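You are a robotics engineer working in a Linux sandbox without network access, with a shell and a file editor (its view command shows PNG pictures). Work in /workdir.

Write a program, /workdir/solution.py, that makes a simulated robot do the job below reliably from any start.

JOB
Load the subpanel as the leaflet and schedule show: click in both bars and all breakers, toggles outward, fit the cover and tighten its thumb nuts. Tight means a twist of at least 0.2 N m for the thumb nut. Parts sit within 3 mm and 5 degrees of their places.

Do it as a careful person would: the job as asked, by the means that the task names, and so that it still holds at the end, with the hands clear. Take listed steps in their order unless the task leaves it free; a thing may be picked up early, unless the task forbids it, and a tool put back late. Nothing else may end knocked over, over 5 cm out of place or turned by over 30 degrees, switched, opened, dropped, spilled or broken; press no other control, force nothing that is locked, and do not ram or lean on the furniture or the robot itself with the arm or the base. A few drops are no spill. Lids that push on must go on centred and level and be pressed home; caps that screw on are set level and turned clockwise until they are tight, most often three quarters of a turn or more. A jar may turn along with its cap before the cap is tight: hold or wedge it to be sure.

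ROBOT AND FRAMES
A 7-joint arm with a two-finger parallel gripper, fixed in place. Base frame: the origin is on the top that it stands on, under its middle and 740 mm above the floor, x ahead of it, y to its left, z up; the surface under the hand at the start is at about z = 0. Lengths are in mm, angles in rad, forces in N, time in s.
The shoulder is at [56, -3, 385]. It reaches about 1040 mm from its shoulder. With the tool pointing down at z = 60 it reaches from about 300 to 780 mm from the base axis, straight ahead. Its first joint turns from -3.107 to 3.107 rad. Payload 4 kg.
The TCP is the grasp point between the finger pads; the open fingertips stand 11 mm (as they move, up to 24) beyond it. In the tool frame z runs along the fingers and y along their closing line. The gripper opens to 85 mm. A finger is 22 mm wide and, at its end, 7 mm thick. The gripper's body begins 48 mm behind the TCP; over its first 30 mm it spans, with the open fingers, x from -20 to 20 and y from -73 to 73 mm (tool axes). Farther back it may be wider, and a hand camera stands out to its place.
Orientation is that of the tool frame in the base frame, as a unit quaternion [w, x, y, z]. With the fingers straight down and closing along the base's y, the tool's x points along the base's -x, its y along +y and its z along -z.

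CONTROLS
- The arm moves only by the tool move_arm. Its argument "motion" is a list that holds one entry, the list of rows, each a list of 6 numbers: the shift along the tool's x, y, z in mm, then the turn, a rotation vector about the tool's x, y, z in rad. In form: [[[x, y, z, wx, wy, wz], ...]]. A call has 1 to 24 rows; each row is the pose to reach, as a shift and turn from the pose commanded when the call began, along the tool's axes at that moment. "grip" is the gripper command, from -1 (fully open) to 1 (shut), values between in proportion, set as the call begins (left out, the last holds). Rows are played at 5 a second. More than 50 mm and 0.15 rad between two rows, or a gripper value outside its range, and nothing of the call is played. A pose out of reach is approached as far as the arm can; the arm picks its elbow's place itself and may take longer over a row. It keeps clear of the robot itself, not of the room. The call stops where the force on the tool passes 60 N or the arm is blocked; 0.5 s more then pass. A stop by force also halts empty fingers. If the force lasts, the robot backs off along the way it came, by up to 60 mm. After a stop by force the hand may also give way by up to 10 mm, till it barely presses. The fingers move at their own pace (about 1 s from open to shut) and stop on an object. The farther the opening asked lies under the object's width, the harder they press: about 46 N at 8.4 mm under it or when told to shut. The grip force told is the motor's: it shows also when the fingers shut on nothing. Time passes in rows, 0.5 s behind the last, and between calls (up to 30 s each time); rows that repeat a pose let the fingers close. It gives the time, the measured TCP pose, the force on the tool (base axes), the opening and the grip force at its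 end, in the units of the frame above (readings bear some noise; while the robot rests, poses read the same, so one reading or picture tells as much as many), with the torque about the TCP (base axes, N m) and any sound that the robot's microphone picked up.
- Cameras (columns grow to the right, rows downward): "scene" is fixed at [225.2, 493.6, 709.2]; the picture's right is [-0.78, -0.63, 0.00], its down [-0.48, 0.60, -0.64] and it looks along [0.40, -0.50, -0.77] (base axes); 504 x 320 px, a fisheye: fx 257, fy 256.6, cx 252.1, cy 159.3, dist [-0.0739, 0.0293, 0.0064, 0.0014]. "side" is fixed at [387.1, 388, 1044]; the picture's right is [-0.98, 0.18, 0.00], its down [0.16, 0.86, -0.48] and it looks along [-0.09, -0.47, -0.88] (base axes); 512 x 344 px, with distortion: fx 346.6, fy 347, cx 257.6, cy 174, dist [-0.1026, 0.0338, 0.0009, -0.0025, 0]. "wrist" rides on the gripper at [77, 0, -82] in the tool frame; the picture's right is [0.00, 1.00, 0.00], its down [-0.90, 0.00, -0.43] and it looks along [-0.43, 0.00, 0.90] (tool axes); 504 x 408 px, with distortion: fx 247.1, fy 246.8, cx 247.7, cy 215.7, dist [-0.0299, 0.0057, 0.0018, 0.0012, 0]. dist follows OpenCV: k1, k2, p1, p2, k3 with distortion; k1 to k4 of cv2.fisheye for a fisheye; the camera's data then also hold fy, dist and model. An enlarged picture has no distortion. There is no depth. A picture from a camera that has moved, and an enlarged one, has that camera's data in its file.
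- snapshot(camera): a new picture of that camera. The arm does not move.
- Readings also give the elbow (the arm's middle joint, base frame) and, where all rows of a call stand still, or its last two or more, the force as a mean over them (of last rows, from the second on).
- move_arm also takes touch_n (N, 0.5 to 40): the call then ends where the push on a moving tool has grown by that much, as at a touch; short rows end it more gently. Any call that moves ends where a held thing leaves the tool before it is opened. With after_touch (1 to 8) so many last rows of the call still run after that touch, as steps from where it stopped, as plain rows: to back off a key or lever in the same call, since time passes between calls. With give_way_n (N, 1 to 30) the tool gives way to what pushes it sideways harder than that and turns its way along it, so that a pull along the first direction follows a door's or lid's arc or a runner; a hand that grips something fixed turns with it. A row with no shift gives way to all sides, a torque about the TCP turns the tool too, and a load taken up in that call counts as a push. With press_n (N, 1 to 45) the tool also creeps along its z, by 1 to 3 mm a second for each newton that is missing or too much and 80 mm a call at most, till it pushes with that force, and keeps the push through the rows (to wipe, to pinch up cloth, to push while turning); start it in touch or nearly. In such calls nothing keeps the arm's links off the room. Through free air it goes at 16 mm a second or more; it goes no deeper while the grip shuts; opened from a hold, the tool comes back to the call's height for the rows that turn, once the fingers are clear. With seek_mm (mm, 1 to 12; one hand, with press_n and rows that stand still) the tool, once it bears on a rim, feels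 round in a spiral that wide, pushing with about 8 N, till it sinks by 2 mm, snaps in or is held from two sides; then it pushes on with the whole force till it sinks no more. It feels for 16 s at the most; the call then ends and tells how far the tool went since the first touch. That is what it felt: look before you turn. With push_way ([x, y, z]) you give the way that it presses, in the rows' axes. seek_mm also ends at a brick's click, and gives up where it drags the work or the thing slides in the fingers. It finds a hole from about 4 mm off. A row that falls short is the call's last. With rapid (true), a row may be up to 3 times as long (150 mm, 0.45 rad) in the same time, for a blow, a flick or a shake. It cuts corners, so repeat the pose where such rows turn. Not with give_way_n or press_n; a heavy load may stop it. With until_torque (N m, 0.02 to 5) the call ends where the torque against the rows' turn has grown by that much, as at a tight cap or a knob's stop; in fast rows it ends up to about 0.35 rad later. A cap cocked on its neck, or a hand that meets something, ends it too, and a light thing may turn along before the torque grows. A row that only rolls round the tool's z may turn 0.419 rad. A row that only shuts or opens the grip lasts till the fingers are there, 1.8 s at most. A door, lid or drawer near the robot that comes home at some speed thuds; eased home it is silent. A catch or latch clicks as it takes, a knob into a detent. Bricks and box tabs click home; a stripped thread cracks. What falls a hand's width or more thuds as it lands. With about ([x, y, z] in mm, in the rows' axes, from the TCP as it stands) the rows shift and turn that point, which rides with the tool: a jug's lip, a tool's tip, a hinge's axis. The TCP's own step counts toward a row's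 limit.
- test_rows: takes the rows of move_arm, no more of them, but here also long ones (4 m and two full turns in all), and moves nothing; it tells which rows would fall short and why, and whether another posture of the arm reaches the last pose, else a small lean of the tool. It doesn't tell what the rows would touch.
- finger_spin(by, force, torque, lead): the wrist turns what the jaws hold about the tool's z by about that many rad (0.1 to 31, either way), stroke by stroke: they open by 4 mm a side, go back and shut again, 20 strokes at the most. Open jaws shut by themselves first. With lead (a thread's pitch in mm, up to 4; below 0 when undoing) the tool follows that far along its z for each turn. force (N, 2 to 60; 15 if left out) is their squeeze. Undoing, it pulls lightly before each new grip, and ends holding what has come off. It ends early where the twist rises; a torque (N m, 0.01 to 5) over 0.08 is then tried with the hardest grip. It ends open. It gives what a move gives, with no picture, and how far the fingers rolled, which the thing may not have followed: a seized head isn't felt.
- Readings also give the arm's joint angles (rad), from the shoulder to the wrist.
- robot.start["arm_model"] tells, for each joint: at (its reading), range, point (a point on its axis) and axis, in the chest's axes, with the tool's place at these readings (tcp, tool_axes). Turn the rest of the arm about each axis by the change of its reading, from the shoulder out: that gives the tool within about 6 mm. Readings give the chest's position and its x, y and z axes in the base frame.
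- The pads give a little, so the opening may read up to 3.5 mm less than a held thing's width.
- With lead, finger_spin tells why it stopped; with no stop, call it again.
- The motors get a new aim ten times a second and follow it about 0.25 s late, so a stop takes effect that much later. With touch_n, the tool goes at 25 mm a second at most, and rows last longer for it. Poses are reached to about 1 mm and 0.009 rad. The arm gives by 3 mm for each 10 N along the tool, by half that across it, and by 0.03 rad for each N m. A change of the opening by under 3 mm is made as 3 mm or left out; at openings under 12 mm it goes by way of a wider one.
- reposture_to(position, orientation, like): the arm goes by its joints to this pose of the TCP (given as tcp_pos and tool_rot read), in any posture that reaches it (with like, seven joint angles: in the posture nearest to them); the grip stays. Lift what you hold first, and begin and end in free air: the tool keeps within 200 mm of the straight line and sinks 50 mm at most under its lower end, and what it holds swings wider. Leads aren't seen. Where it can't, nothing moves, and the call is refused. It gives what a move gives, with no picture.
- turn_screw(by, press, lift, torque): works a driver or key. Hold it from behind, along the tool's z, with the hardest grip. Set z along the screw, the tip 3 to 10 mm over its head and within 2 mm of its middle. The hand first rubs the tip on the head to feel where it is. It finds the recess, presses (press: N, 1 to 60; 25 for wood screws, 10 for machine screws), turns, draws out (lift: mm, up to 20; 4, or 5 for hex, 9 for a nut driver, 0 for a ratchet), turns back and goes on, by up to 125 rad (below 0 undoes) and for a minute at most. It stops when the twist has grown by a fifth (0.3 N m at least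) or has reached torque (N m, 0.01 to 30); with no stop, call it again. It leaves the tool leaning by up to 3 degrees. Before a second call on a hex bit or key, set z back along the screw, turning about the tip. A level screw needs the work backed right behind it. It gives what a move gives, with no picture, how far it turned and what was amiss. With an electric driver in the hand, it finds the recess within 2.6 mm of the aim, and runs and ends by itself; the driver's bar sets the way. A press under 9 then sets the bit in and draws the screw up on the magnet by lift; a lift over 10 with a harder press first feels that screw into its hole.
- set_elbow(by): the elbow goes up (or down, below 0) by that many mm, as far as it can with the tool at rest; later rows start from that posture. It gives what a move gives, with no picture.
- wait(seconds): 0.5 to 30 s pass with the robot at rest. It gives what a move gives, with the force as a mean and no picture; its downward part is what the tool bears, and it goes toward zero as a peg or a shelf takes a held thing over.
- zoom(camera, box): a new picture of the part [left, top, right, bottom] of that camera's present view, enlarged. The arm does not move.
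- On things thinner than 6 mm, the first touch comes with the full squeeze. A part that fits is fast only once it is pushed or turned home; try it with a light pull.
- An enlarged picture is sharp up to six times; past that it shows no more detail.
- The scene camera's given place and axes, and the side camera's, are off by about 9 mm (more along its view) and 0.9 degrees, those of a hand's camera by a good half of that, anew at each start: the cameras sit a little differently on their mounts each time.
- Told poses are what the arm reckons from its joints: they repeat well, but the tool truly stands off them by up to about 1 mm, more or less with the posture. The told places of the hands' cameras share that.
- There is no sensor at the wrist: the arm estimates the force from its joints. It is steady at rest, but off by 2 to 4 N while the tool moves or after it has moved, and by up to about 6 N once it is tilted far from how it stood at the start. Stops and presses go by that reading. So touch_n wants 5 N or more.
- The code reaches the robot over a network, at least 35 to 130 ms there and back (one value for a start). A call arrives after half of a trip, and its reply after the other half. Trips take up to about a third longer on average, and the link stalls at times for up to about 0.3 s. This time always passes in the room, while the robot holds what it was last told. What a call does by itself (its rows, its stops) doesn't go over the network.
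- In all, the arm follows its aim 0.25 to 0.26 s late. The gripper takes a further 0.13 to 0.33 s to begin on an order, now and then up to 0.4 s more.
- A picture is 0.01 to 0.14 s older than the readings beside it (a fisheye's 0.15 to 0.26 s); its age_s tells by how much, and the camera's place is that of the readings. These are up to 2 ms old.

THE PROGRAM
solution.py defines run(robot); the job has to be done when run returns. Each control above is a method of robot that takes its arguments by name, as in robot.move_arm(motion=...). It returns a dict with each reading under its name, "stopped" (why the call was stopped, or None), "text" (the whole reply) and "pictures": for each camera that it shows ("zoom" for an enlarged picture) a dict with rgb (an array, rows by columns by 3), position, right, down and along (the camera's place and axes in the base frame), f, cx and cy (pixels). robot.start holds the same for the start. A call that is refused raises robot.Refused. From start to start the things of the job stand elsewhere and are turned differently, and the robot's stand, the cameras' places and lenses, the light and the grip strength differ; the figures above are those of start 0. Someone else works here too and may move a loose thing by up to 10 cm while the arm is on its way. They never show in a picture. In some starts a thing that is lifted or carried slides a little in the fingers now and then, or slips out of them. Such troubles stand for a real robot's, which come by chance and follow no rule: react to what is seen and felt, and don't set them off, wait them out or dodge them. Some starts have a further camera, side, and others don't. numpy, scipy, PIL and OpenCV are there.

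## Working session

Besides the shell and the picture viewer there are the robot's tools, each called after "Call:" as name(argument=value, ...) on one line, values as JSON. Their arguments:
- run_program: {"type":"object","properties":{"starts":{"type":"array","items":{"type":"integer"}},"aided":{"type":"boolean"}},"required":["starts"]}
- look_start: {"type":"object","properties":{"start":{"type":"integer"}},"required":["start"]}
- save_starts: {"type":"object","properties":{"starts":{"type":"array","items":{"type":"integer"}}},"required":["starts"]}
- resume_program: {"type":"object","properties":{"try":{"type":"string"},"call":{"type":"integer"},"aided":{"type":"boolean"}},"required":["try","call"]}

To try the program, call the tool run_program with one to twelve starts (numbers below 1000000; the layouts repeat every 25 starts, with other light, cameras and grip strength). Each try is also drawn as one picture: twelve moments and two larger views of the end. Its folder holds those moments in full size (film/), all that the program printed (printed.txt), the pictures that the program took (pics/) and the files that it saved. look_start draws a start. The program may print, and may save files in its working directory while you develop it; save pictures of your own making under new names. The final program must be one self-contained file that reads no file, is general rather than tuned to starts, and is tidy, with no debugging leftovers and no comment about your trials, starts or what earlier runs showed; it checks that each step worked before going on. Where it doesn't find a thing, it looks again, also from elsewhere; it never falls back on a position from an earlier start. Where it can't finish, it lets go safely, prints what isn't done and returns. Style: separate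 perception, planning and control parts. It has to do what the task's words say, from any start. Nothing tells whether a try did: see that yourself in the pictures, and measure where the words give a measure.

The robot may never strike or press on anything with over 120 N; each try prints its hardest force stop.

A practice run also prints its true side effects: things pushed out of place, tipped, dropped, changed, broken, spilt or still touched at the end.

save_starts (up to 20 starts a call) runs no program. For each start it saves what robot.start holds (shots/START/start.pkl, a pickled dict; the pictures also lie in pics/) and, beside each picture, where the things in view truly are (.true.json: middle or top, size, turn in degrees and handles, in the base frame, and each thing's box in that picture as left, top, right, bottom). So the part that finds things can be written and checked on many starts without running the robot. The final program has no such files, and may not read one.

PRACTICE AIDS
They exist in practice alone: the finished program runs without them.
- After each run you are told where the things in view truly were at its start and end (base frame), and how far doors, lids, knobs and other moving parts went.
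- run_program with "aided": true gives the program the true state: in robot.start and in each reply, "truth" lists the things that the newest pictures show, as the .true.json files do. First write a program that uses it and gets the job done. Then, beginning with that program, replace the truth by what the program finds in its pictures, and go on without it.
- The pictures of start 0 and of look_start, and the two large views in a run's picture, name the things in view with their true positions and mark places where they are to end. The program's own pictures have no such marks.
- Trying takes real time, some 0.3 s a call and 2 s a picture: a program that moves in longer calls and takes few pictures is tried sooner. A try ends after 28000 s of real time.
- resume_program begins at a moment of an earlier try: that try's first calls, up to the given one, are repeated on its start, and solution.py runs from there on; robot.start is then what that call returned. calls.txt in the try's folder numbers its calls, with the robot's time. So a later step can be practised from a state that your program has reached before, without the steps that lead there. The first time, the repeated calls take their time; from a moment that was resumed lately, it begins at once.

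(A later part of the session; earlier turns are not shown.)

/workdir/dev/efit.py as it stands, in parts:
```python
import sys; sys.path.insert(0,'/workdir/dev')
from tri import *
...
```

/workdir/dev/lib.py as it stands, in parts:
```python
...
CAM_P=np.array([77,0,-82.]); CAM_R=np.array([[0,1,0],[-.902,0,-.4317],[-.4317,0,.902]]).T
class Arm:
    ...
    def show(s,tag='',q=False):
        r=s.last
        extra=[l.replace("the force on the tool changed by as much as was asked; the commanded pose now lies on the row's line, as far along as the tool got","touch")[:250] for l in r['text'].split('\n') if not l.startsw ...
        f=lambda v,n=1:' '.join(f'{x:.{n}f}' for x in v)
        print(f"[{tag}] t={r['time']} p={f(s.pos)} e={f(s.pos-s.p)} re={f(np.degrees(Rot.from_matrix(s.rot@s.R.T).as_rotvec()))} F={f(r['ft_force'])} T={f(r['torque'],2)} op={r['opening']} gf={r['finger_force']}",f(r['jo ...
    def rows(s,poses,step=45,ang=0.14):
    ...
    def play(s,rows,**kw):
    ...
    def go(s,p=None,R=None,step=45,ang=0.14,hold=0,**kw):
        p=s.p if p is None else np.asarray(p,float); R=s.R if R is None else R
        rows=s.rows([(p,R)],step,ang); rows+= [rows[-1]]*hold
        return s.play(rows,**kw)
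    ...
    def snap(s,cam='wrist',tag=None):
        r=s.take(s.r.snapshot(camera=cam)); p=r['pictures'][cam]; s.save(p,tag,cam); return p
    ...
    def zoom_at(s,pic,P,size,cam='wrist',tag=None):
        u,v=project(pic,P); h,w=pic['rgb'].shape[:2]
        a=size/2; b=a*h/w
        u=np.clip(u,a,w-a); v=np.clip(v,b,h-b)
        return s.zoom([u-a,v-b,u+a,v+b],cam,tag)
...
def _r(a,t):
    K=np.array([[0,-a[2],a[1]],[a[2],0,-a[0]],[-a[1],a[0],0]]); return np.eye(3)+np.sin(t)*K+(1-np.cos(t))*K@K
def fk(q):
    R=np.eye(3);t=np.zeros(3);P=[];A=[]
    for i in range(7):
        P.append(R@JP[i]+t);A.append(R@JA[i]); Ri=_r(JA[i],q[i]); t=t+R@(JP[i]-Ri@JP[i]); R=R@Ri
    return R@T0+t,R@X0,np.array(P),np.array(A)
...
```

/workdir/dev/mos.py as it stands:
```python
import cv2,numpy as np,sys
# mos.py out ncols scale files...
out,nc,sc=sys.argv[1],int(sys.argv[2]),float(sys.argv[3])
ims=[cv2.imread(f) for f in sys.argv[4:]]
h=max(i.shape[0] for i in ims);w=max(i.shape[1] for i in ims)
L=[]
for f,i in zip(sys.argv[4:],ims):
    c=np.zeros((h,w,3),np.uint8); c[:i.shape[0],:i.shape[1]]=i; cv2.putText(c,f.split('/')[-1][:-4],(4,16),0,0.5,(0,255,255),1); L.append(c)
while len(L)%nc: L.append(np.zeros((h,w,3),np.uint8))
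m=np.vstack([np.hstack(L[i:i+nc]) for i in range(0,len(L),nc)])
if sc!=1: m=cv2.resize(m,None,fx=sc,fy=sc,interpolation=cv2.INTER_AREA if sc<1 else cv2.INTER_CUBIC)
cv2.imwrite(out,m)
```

View /workdir/tmp/m.png

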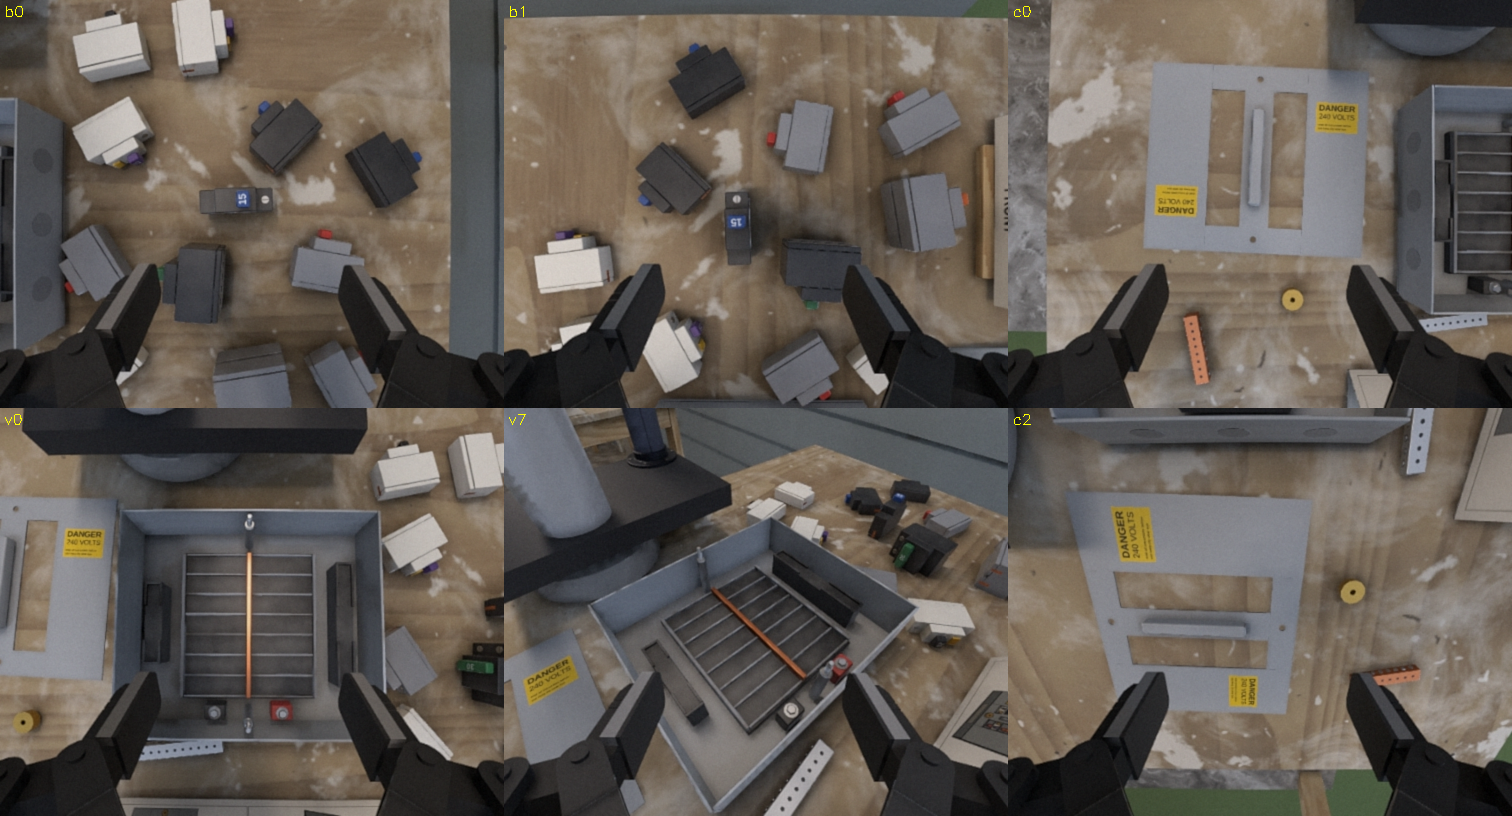

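View /workdir/tmp/m2.png

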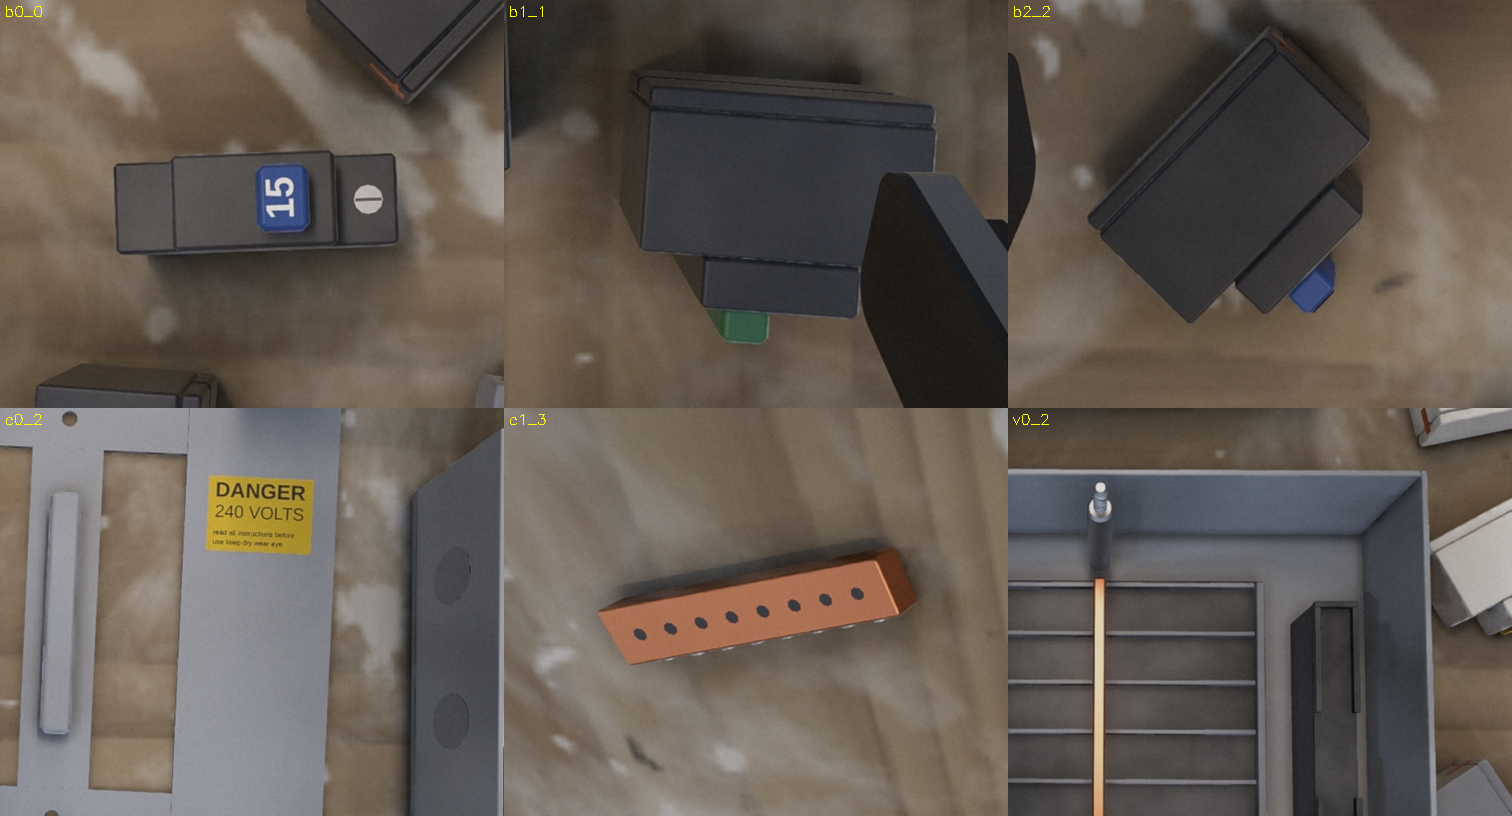

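```bash
cd /workdir; cat > dev/layouts.py <<'E'
import json,glob,numpy as np,cv2
def things(s):
    T={}
    for f in glob.glob(f'/workdir/shots/{s}/pics/*.true.json'):
        for t in json.load(open(f))['things']: T[(t['name'],tuple(t['centre']))]=t
    return list(T.values())
if __name__=='__main__':
    ims=[]
    for s in range(25):
        im=np.full((400,300,3),255,np.uint8); f=lambda x,y:(int((x+350)/4),int(200-y/4.4))
        f=lambda x,y:(int((x+350)/4.2),int(200-y/4.2))
        for t in things(s):
            c=np.array(t['centre']);sz=t['size'];a=np.radians(t['yaw'])
            if 'breaker' in t['name'] and t['tilt']>45: sz=[76,68]
            R=np.array([[np.cos(a),-np.sin(a)],[np.sin(a),np.cos(a)]])
            P=np.array([[1,1],[1,-1],[-1,-1],[-1,1]])*np.array(sz[:2])/2@R.T+c[:2]
            col=(0,0,0) if 'breaker' in t['name'] else (0,0,255) if 'bar' in t['name'] else (255,0,0) if 'cover' in t['name'] else (0,150,0)
            cv2.polylines(im,[np.array([f(*p) for p in P])],True,col,1 if t['tilt']>45 else 2)
        cv2.circle(im,f(60,0),15,(128,128,128),-1); cv2.putText(im,f'{s} n={len(things(s))}',(4,16),0,.6,(0,0,0),1); im[-1]=0;im[:,-1]=0
        ims.append(im)
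    while len(ims)%7: ims.append(im*0+255)
    cv2.imwrite('/workdir/tmp/lay.png',np.vstack([np.hstack(ims[i:i+7]) for i in range(0,len(ims),7)]))
E
python dev/layouts.py; python - <<'E'
import pickle
for s in range(25):
    d=pickle.load(open(f'/workdir/shots/{s}/start.pkl','rb'))
    print(s,d['tcp_pos'],d['tool_rot'],list(d['pictures']),d['joint angles'], d['pictures']['scene']['position'].round())
print(d.keys()); print(d['pictures']['wrist'].keys())
E
```

```text
0 [325.0, -389.0, 313.3] [0.0, 0.0, 1.0, 0.0] ['scene', 'wrist', 'side'] [-0.941, 0.463, 0.054, 1.562, -0.026, 1.117, -2.142] [225. 494. 709.]
1 [455.2, 296.5, 369.0] [0.0, -0.001, 1.0, -0.001] ['scene', 'wrist', 'side'] [0.541, 0.478, -0.162, 1.358, 0.079, 1.312, 2.436] [ 58. 496. 549.]
2 [4.5, 459.3, 340.0] [-0.001, 0.001, 1.0, 0.0] ['scene', 'wrist', 'side'] [1.613, 0.426, -0.11, 1.538, 0.047, 1.182, 1.408] [403. 648. 547.]
3 [247.2, 484.0, 292.7] [0.0, 0.0, 1.0, 0.0] ['scene', 'wrist', 'side'] [1.201, 0.59, 0.003, 1.415, -0.002, 1.136, 1.944] [401. 643. 548.]
4 [512.9, 159.8, 299.8] [0.0, 0.001, 1.0, 0.0] ['scene', 'wrist', 'side'] [-0.098, 0.607, -0.712, 1.532, 0.419, 1.159, 2.445] [ 216. -494.  708.]
5 [393.1, 317.8, 365.3] [0.0, 0.001, 1.0, 0.001] ['scene', 'wrist', 'side'] [0.661, 0.401, -0.141, 1.491, 0.058, 1.253, 2.33] [ 402. -643.  709.]
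6 [543.6, -3.0, 281.8] [0.001, 0.0, 1.0, 0.0] ['scene', 'wrist', 'side'] [-0.562, 0.735, -0.972, 1.546, 0.635, 1.203, 2.618] [219. 645. 707.]
7 [542.6, -24.7, 311.5] [0.0, 0.0, 1.0, 0.0] ['scene', 'wrist', 'side'] [0.679, 0.874, 1.454, 1.55, -0.869, 1.494, -2.342] [ 226. -489.  556.]
8 [472.6, 268.8, 320.6] [0.001, 0.0, 1.0, 0.0] ['scene', 'wrist', 'side'] [0.318, 0.543, -0.417, 1.459, 0.229, 1.187, 2.375] [ 51. 496. 547.]
9 [543.7, 10.3, 302.5] [0.002, -0.001, 1.0, 0.0] ['scene', 'wrist', 'side'] [-0.539, 0.709, -0.986, 1.513, 0.611, 1.248, 2.611] [ 56. 496. 709.]
10 [138.9, 438.1, 321.4] [0.0, -0.001, 1.0, 0.0] ['scene', 'wrist', 'side'] [1.318, 0.407, -0.103, 1.632, 0.045, 1.107, 1.71] [ 227. -640.  715.]
11 [502.3, -105.4, 361.1] [0.001, 0.0, 1.0, 0.0] ['scene', 'wrist', 'side'] [0.346, 0.476, 0.895, 1.548, -0.38, 1.299, -2.545] [229. 494. 553.]
12 [233.6, 360.3, 326.6] [0.0, 0.001, 1.0, 0.001] ['scene', 'wrist', 'side'] [1.038, 0.302, -0.103, 1.772, 0.035, 1.068, 1.986] [405. 646. 548.]
13 [70.8, 427.3, 313.5] [0.001, 0.0, 1.0, 0.0] ['scene', 'wrist', 'side'] [1.436, 0.379, -0.148, 1.705, 0.065, 1.061, 1.538] [216. 650. 707.]
14 [482.8, 241.0, 369.2] [0.0, 0.001, 1.0, 0.0] ['scene', 'wrist', 'side'] [0.234, 0.496, -0.457, 1.379, 0.218, 1.318, 2.442] [217. 497. 707.]
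15 [500.9, -200.0, 310.2] [0.001, 0.0, 1.0, 0.0] ['scene', 'wrist', 'side'] [-0.054, 0.534, 0.592, 1.536, -0.316, 1.166, -2.435] [  61. -499.  712.]
16 [398.2, 281.2, 269.0] [0.0, 0.0, 1.0, 0.0] ['scene', 'wrist', 'side'] [0.562, 0.466, -0.183, 1.735, 0.101, 0.949, 2.356] [ 408. -493.  712.]
17 [410.2, 197.3, 355.4] [0.0, 0.0, 1.0, 0.0] ['scene', 'wrist', 'side'] [-0.002, 0.353, -0.693, 1.689, 0.239, 1.187, 2.389] [ 229. -491.  557.]
18 [102.9, 448.1, 284.8] [0.0, 0.0, 1.0, 0.0] ['scene', 'wrist', 'side'] [1.347, 0.464, -0.178, 1.677, 0.094, 1.007, 1.583] [ 406. -645.  709.]
19 [256.2, 382.8, 359.2] [0.0, 0.0, 1.0, 0.001] ['scene', 'wrist', 'side'] [1.047, 0.332, -0.063, 1.611, 0.023, 1.197, 2.026] [402. 497. 707.]
20 [335.0, 313.8, 259.4] [0.0, 0.0, 1.0, 0.0] ['scene', 'wrist', 'side'] [0.728, 0.435, -0.166, 1.826, 0.089, 0.888, 2.208] [ 393. -640.  555.]
21 [543.5, 22.2, 299.6] [0.002, -0.001, 1.0, 0.0] ['scene', 'wrist', 'side'] [-0.524, 0.721, -1.005, 1.518, 0.628, 1.248, 2.573] [393. 647. 709.]
22 [160.6, 409.7, 366.8] [0.0, 0.0, 1.0, 0.0] ['scene', 'wrist', 'side'] [1.286, 0.309, -0.054, 1.618, 0.017, 1.215, 1.796] [402. 649. 547.]
23 [227.7, 453.9, 348.4] [0.0, 0.0, 1.0, 0.001] ['scene', 'wrist', 'side'] [1.164, 0.463, -0.077, 1.445, 0.035, 1.234, 1.897] [ 406. -495.  709.]
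24 [544.7, 1.3, 338.7] [0.001, 0.0, 1.0, 0.0] ['scene', 'wrist', 'side'] [-0.625, 0.768, -1.206, 1.438, 0.717, 1.419, 2.552] [398. 640. 711.]
dict_keys(['stopped', 'text', 'time', 'tcp_pos', 'tool_rot', 'ft_force', 'torque', 'opening', 'finger_force', 'joint angles', 'elbow', 'chest position', 'chest axes', 'pictures', 'arm_model'])
dict_keys(['position', 'right', 'down', 'along', 'f', 'cx', 'cy', 'fy', 'dist', 'model', 'age_s', 'rgb'])
```

View /workdir/tmp/lay.png

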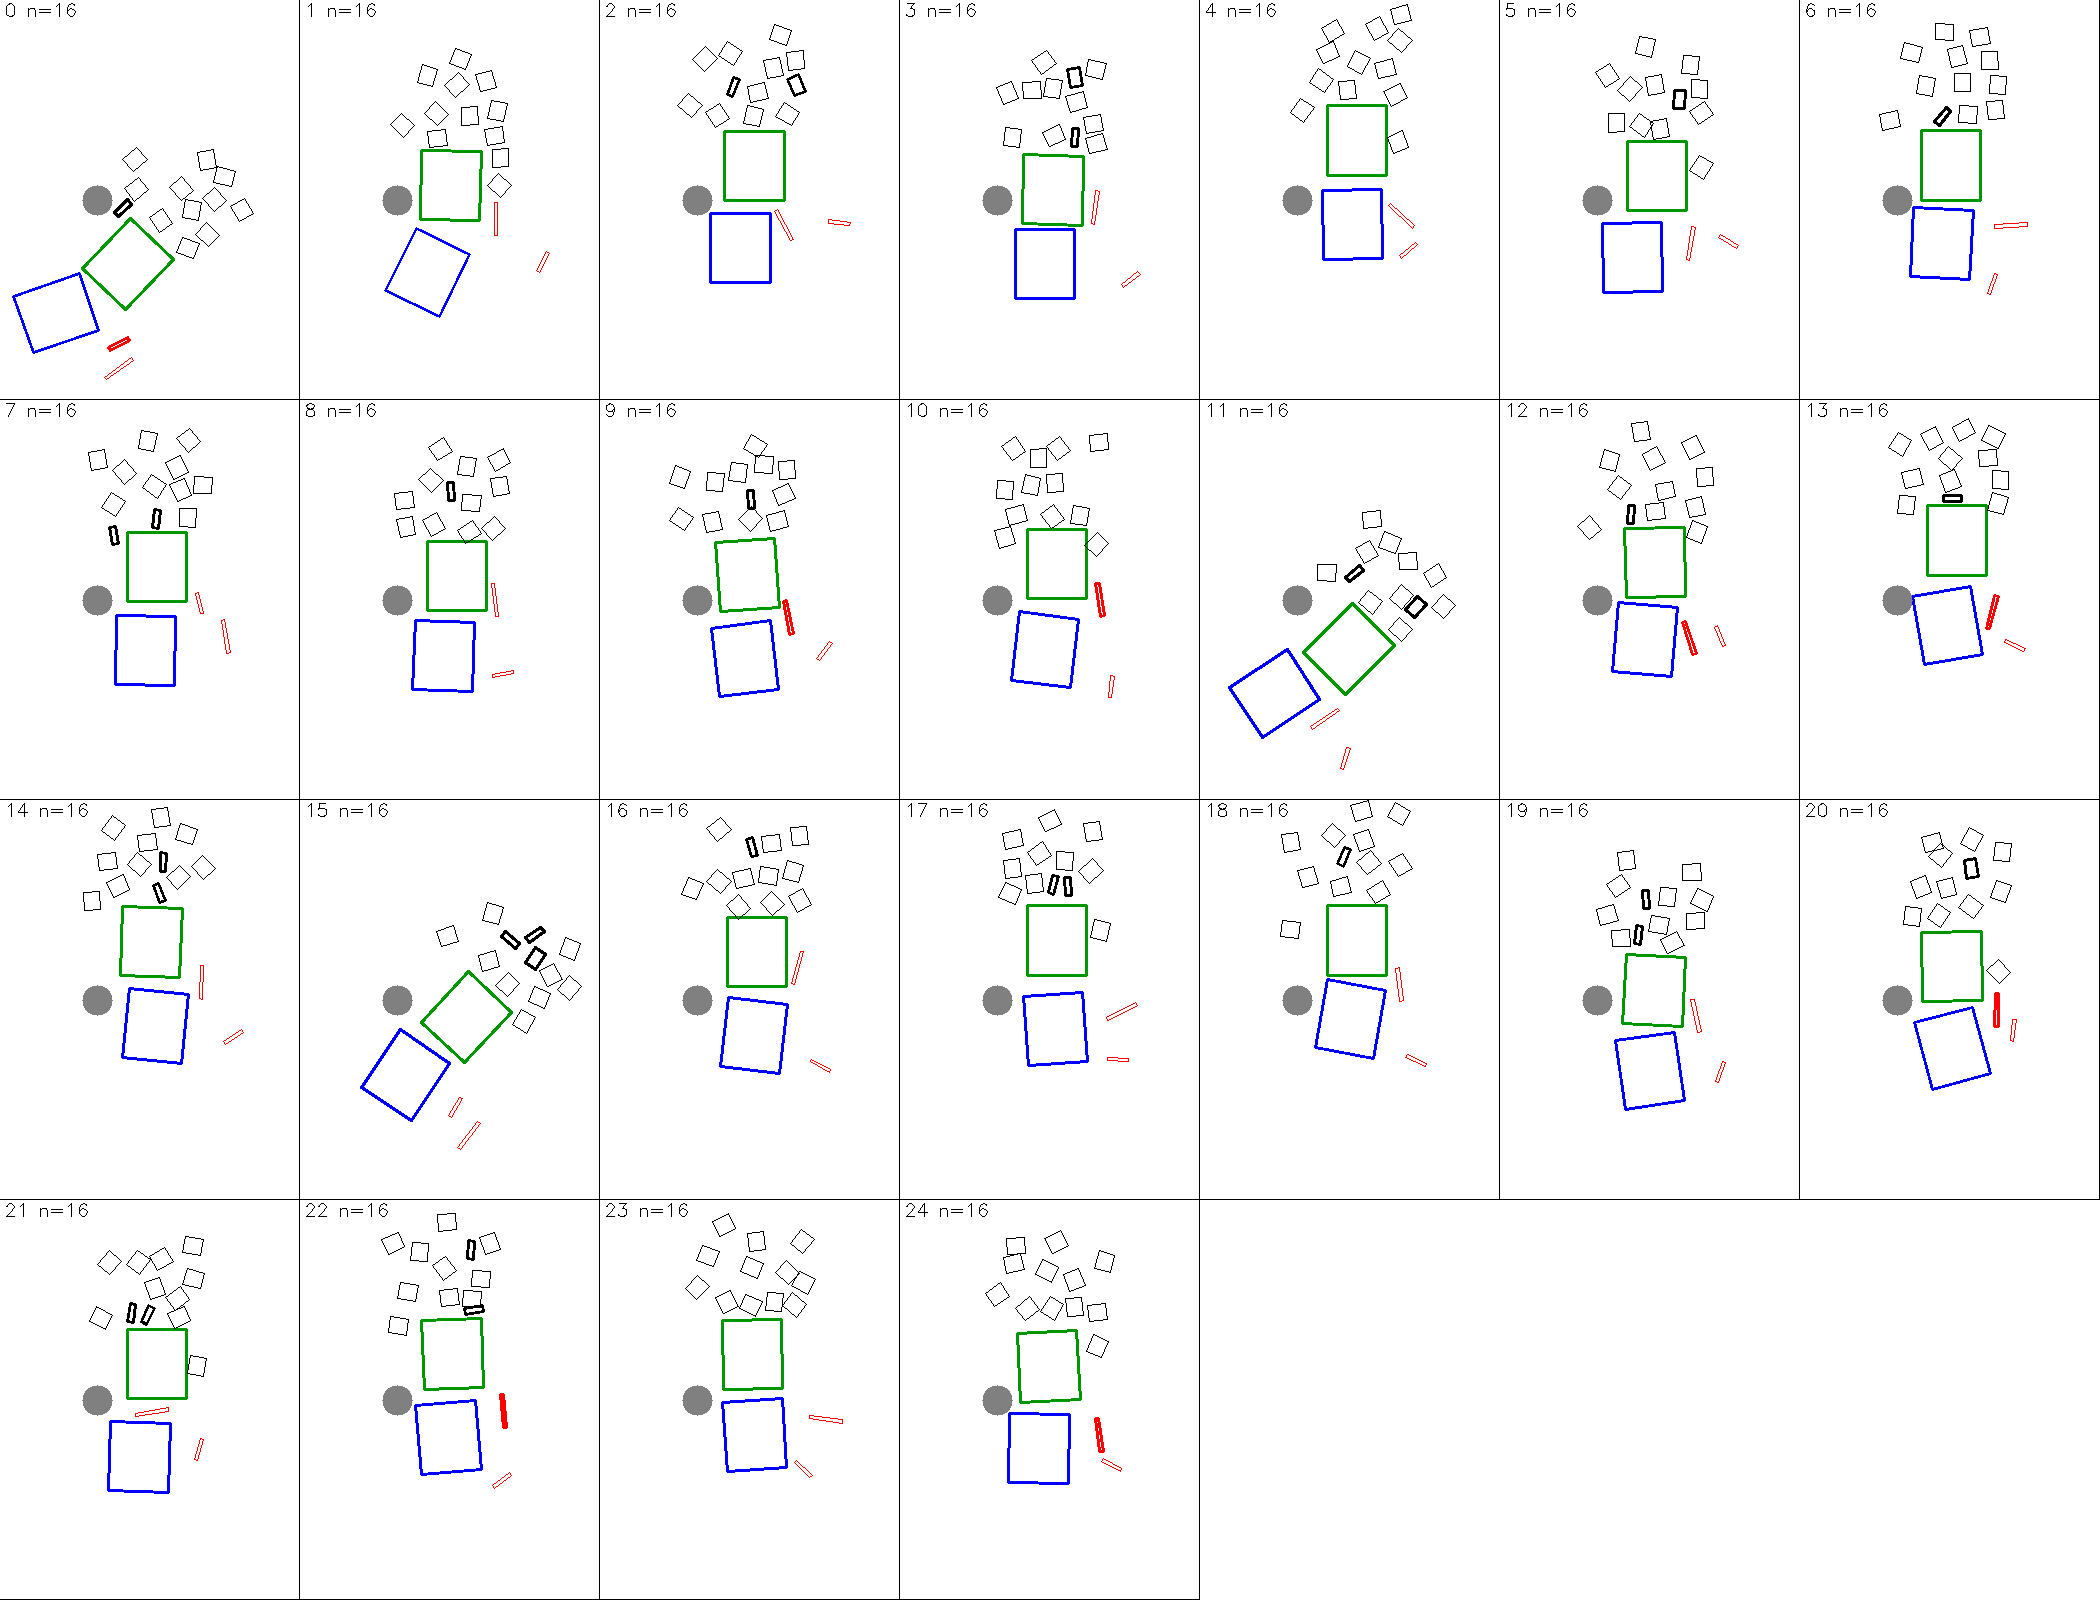

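```bash
cd /workdir; ls runs/006_start8/film; python - <<'E'
import json,glob
o=set()
for s in range(25):
    for f in glob.glob(f'/workdir/shots/{s}/pics/*.true.json'):
        n=tuple(t['name'] for t in json.load(open(f))['things'])
        if len(n)==16: o.add(n)
print(o)
E
python dev/mos.py tmp/m.png 4 1 shots/{0,2,4,7,11,13,15,18}/pics/000_side.png shots/{0,2,4,7,11,13,15,18}/pics/000_scene.png
```

```text
00_0s.png
01_12s.png
02_24s.png
03_24s.png
04_38s.png
05_45s.png
06_55s.png
07_63s.png
08_68s.png
09_68s.png
10_81s.png
11_81s.png
{('subpanel', 'panel cover', 'neutral bar', 'ground bar', 'dryer breaker', 'fifteen amp breaker', 'ground fault breaker', 'fifteen amp breaker', 'fifteen amp breaker', 'ground fault breaker', 'twenty amp breaker', 'arc fault breaker', 'twenty amp breaker', 'range breaker', 'arc fault breaker', 'twenty amp breaker')}
```

View /workdir/tmp/m.png

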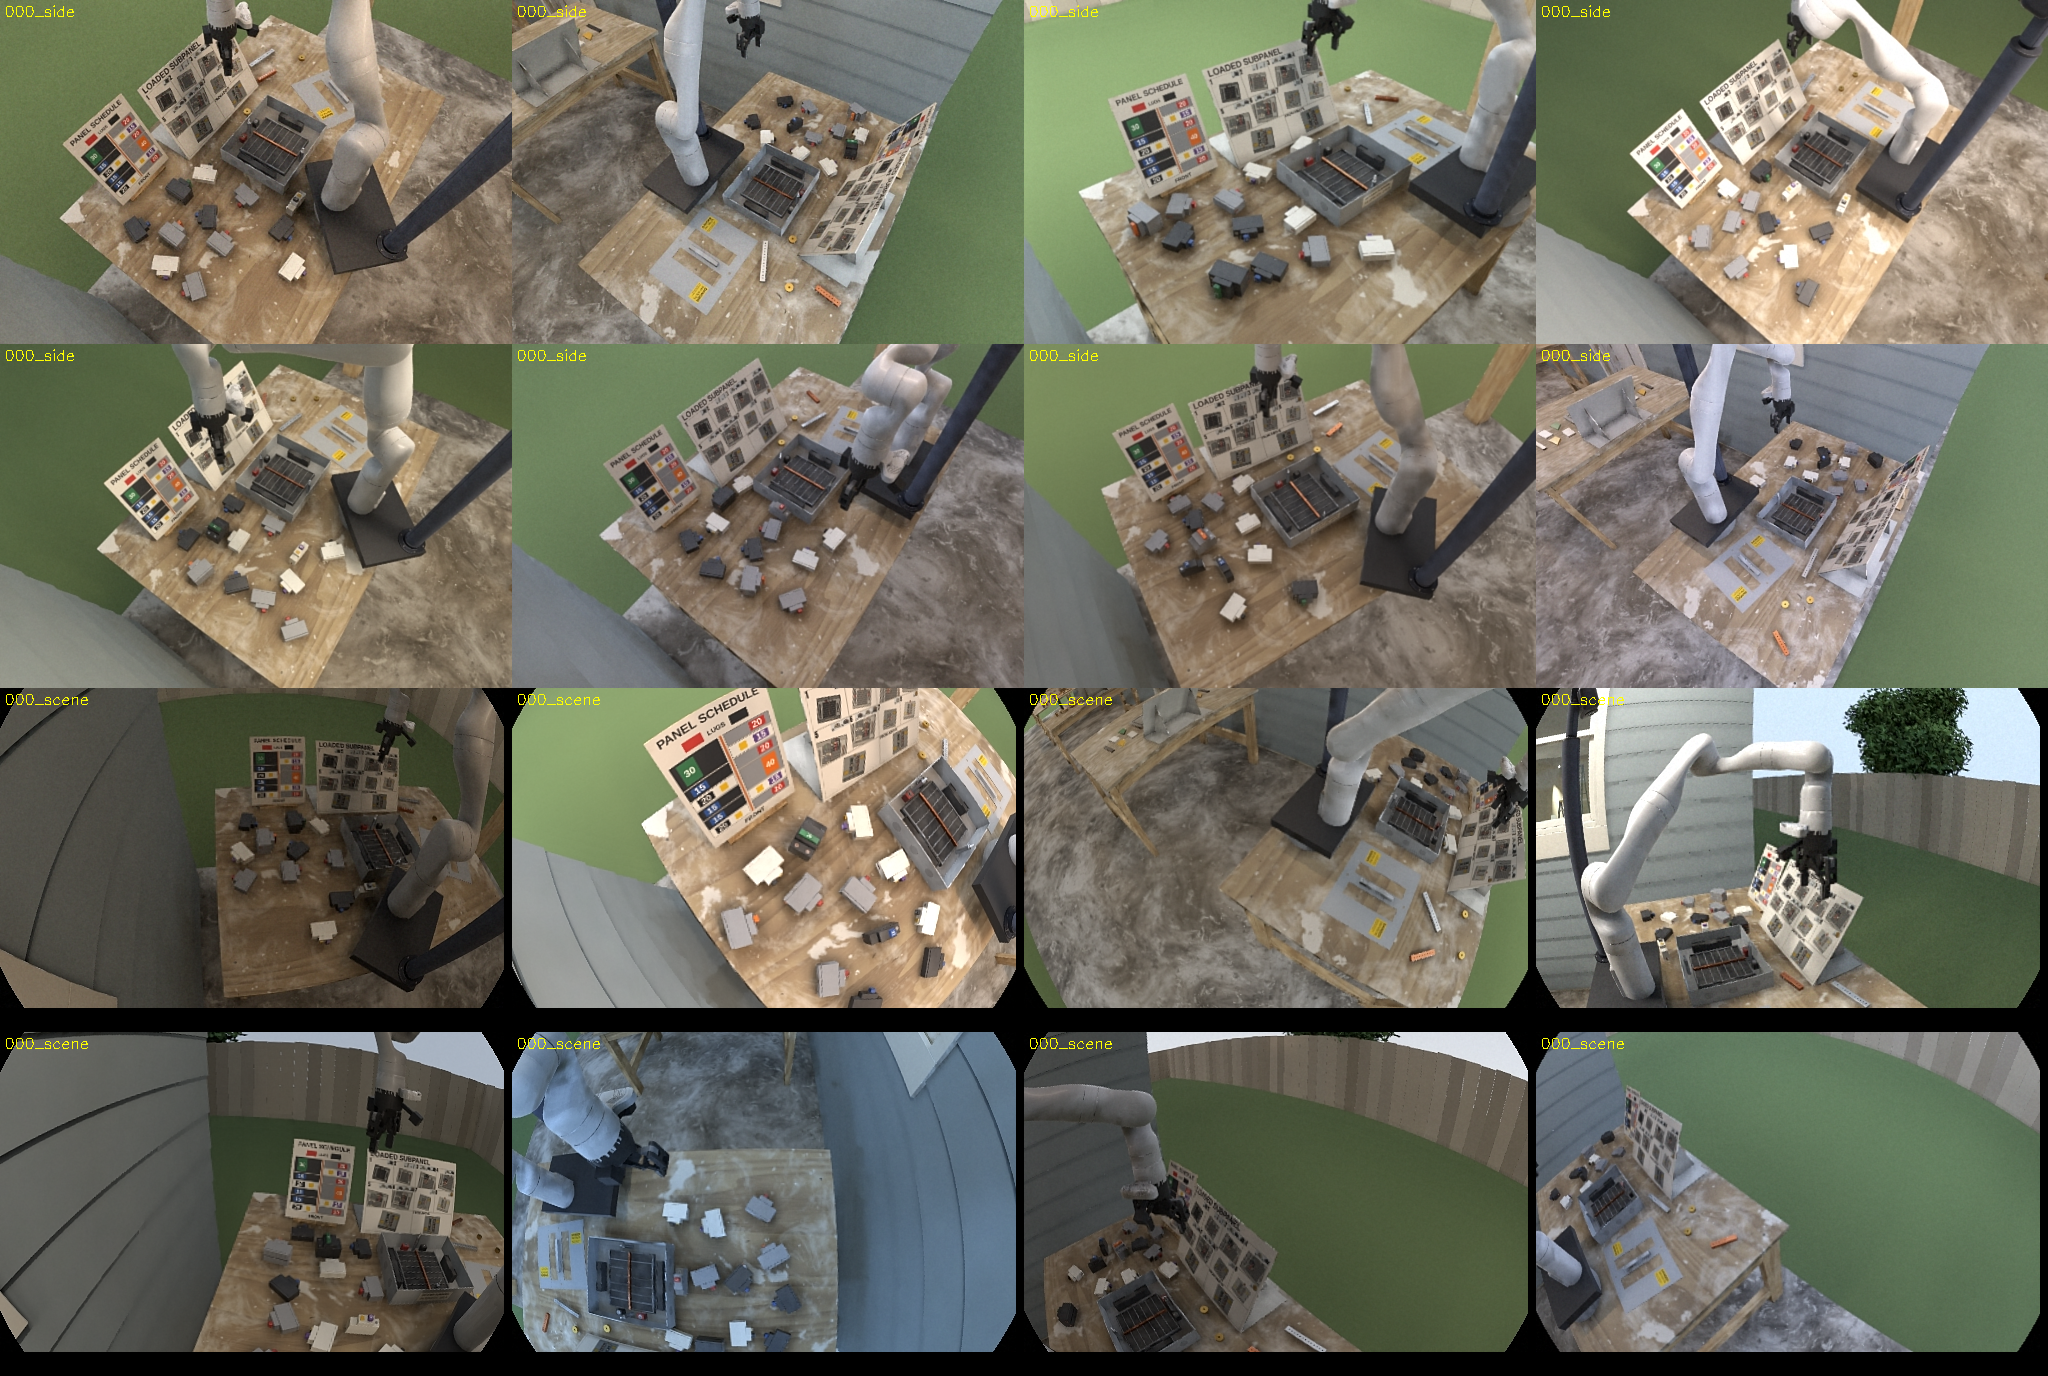

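```bash
cd /workdir; cat >> dev/lib.py <<'E'

SH=np.array([60,0,384.8]); L1,L2,L3=420.8,314.3,309.5
def aik(p,R):
    w=p-R[:,2]*L3-SH; r=np.hypot(w[0],w[1]); d=np.linalg.norm(w); q1=np.arctan2(w[1],w[0])
    c=(d*d-L1*L1-L2*L2)/(2*L1*L2)
    q4=np.arccos(np.clip(c,-1,1)); q2=np.arctan2(r,w[2])-np.arctan2(L2*np.sin(q4),L1+L2*np.cos(q4))
    M=(_r([0,0,1],q1)@_r([0,1,0],q2+q4)).T@R@X0
    q6=np.arccos(M[2,2]); a=np.arctan2(M[1,2],M[0,2]); b=np.arctan2(M[2,1],-M[2,0])
    return np.array([q1,q2,0,q4,-a,q6,-b])
def jmove(a,p,R,**kw):
    q0=np.array(a.last['joint angles']); q1=aik(p,R); S=np.linspace(0,1,200)
    F=[fk(q0+(q1-q0)*s)[:2] for s in S]
    e0=a.p-F[0][0]; e1=p-F[-1][0]
    c=np.r_[0,np.cumsum([max(np.linalg.norm(F[i+1][0]-F[i][0])/46,np.linalg.norm(Rot.from_matrix(F[i][1].T@F[i+1][1]).as_rotvec())/.135) for i in range(199)])]
    n=int(np.ceil(c[-1])); rows=[]
    for s in np.interp(np.arange(1,n+1)/n*c[-1],c,S):
        t,X=fk(q0+(q1-q0)*s)[:2]; rows.append((t+e0*(1-s)+e1*s,X))
    rows[-1]=(p,R); r=a.play(rows,**kw); print('want',q1,'n',n); return r
E
cat > solution.py <<'E'
import sys; sys.path.insert(0,'/workdir/dev')
from lib import *
def view(eye,yaw):
    a=np.radians(yaw); up=np.array([np.cos(a),np.sin(a),0]); al=np.array([0,0,-1.]); right=np.cross(al,up)
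    R=np.column_stack([right,-up,al])@np.linalg.inv(CAM_R); u,_,vt=np.linalg.svd(R); R=u@vt
    return np.array(eye,float)-R@CAM_P,R
def run(robot):
    a=Arm(robot); t0=time.time()
    a.go(p=[*a.p[:2],400])
    azs=[-105,-70,-35,0,35,70,105]
    if a.p[1]>0: azs=azs[::-1]
    T={}
    for az in azs:
        c,s=np.cos(np.radians(az)),np.sin(np.radians(az))
        jmove(a,*view([60+450*c,450*s,500],az)); a.show(f'r{az}',True); a.snap(tag=f'r{azs.index(az) if azs[0]<0 else 6-azs.index(az)}')
        for t in a.truth if isinstance(a.truth,list) else a.truth['things']: T[(t['name'],tuple(np.round(t['centre'],-1)))]=t
    pan=[t for t in T.values() if t['name']=='subpanel'][0]; c=np.array(pan['centre']); az=np.degrees(np.arctan2(c[1],c[0]-60))
    for i,d in enumerate((-80,-150,80,150)):
        u=np.array([np.cos(np.radians(az+d)),np.sin(np.radians(az+d))]); o=np.array([np.cos(np.radians(az)),np.sin(np.radians(az))])
        jmove(a,*view([*(c[:2]-u*50+o*(20 if abs(d)<90 else -60)),380],az+d)); a.show(f'p{d}',True); p=a.snap(tag=f'p{i}'); a.zoom_at(p,c,290,tag=f'z{i}')
    print(time.time()-t0)
E
```

```text
(no output)
```

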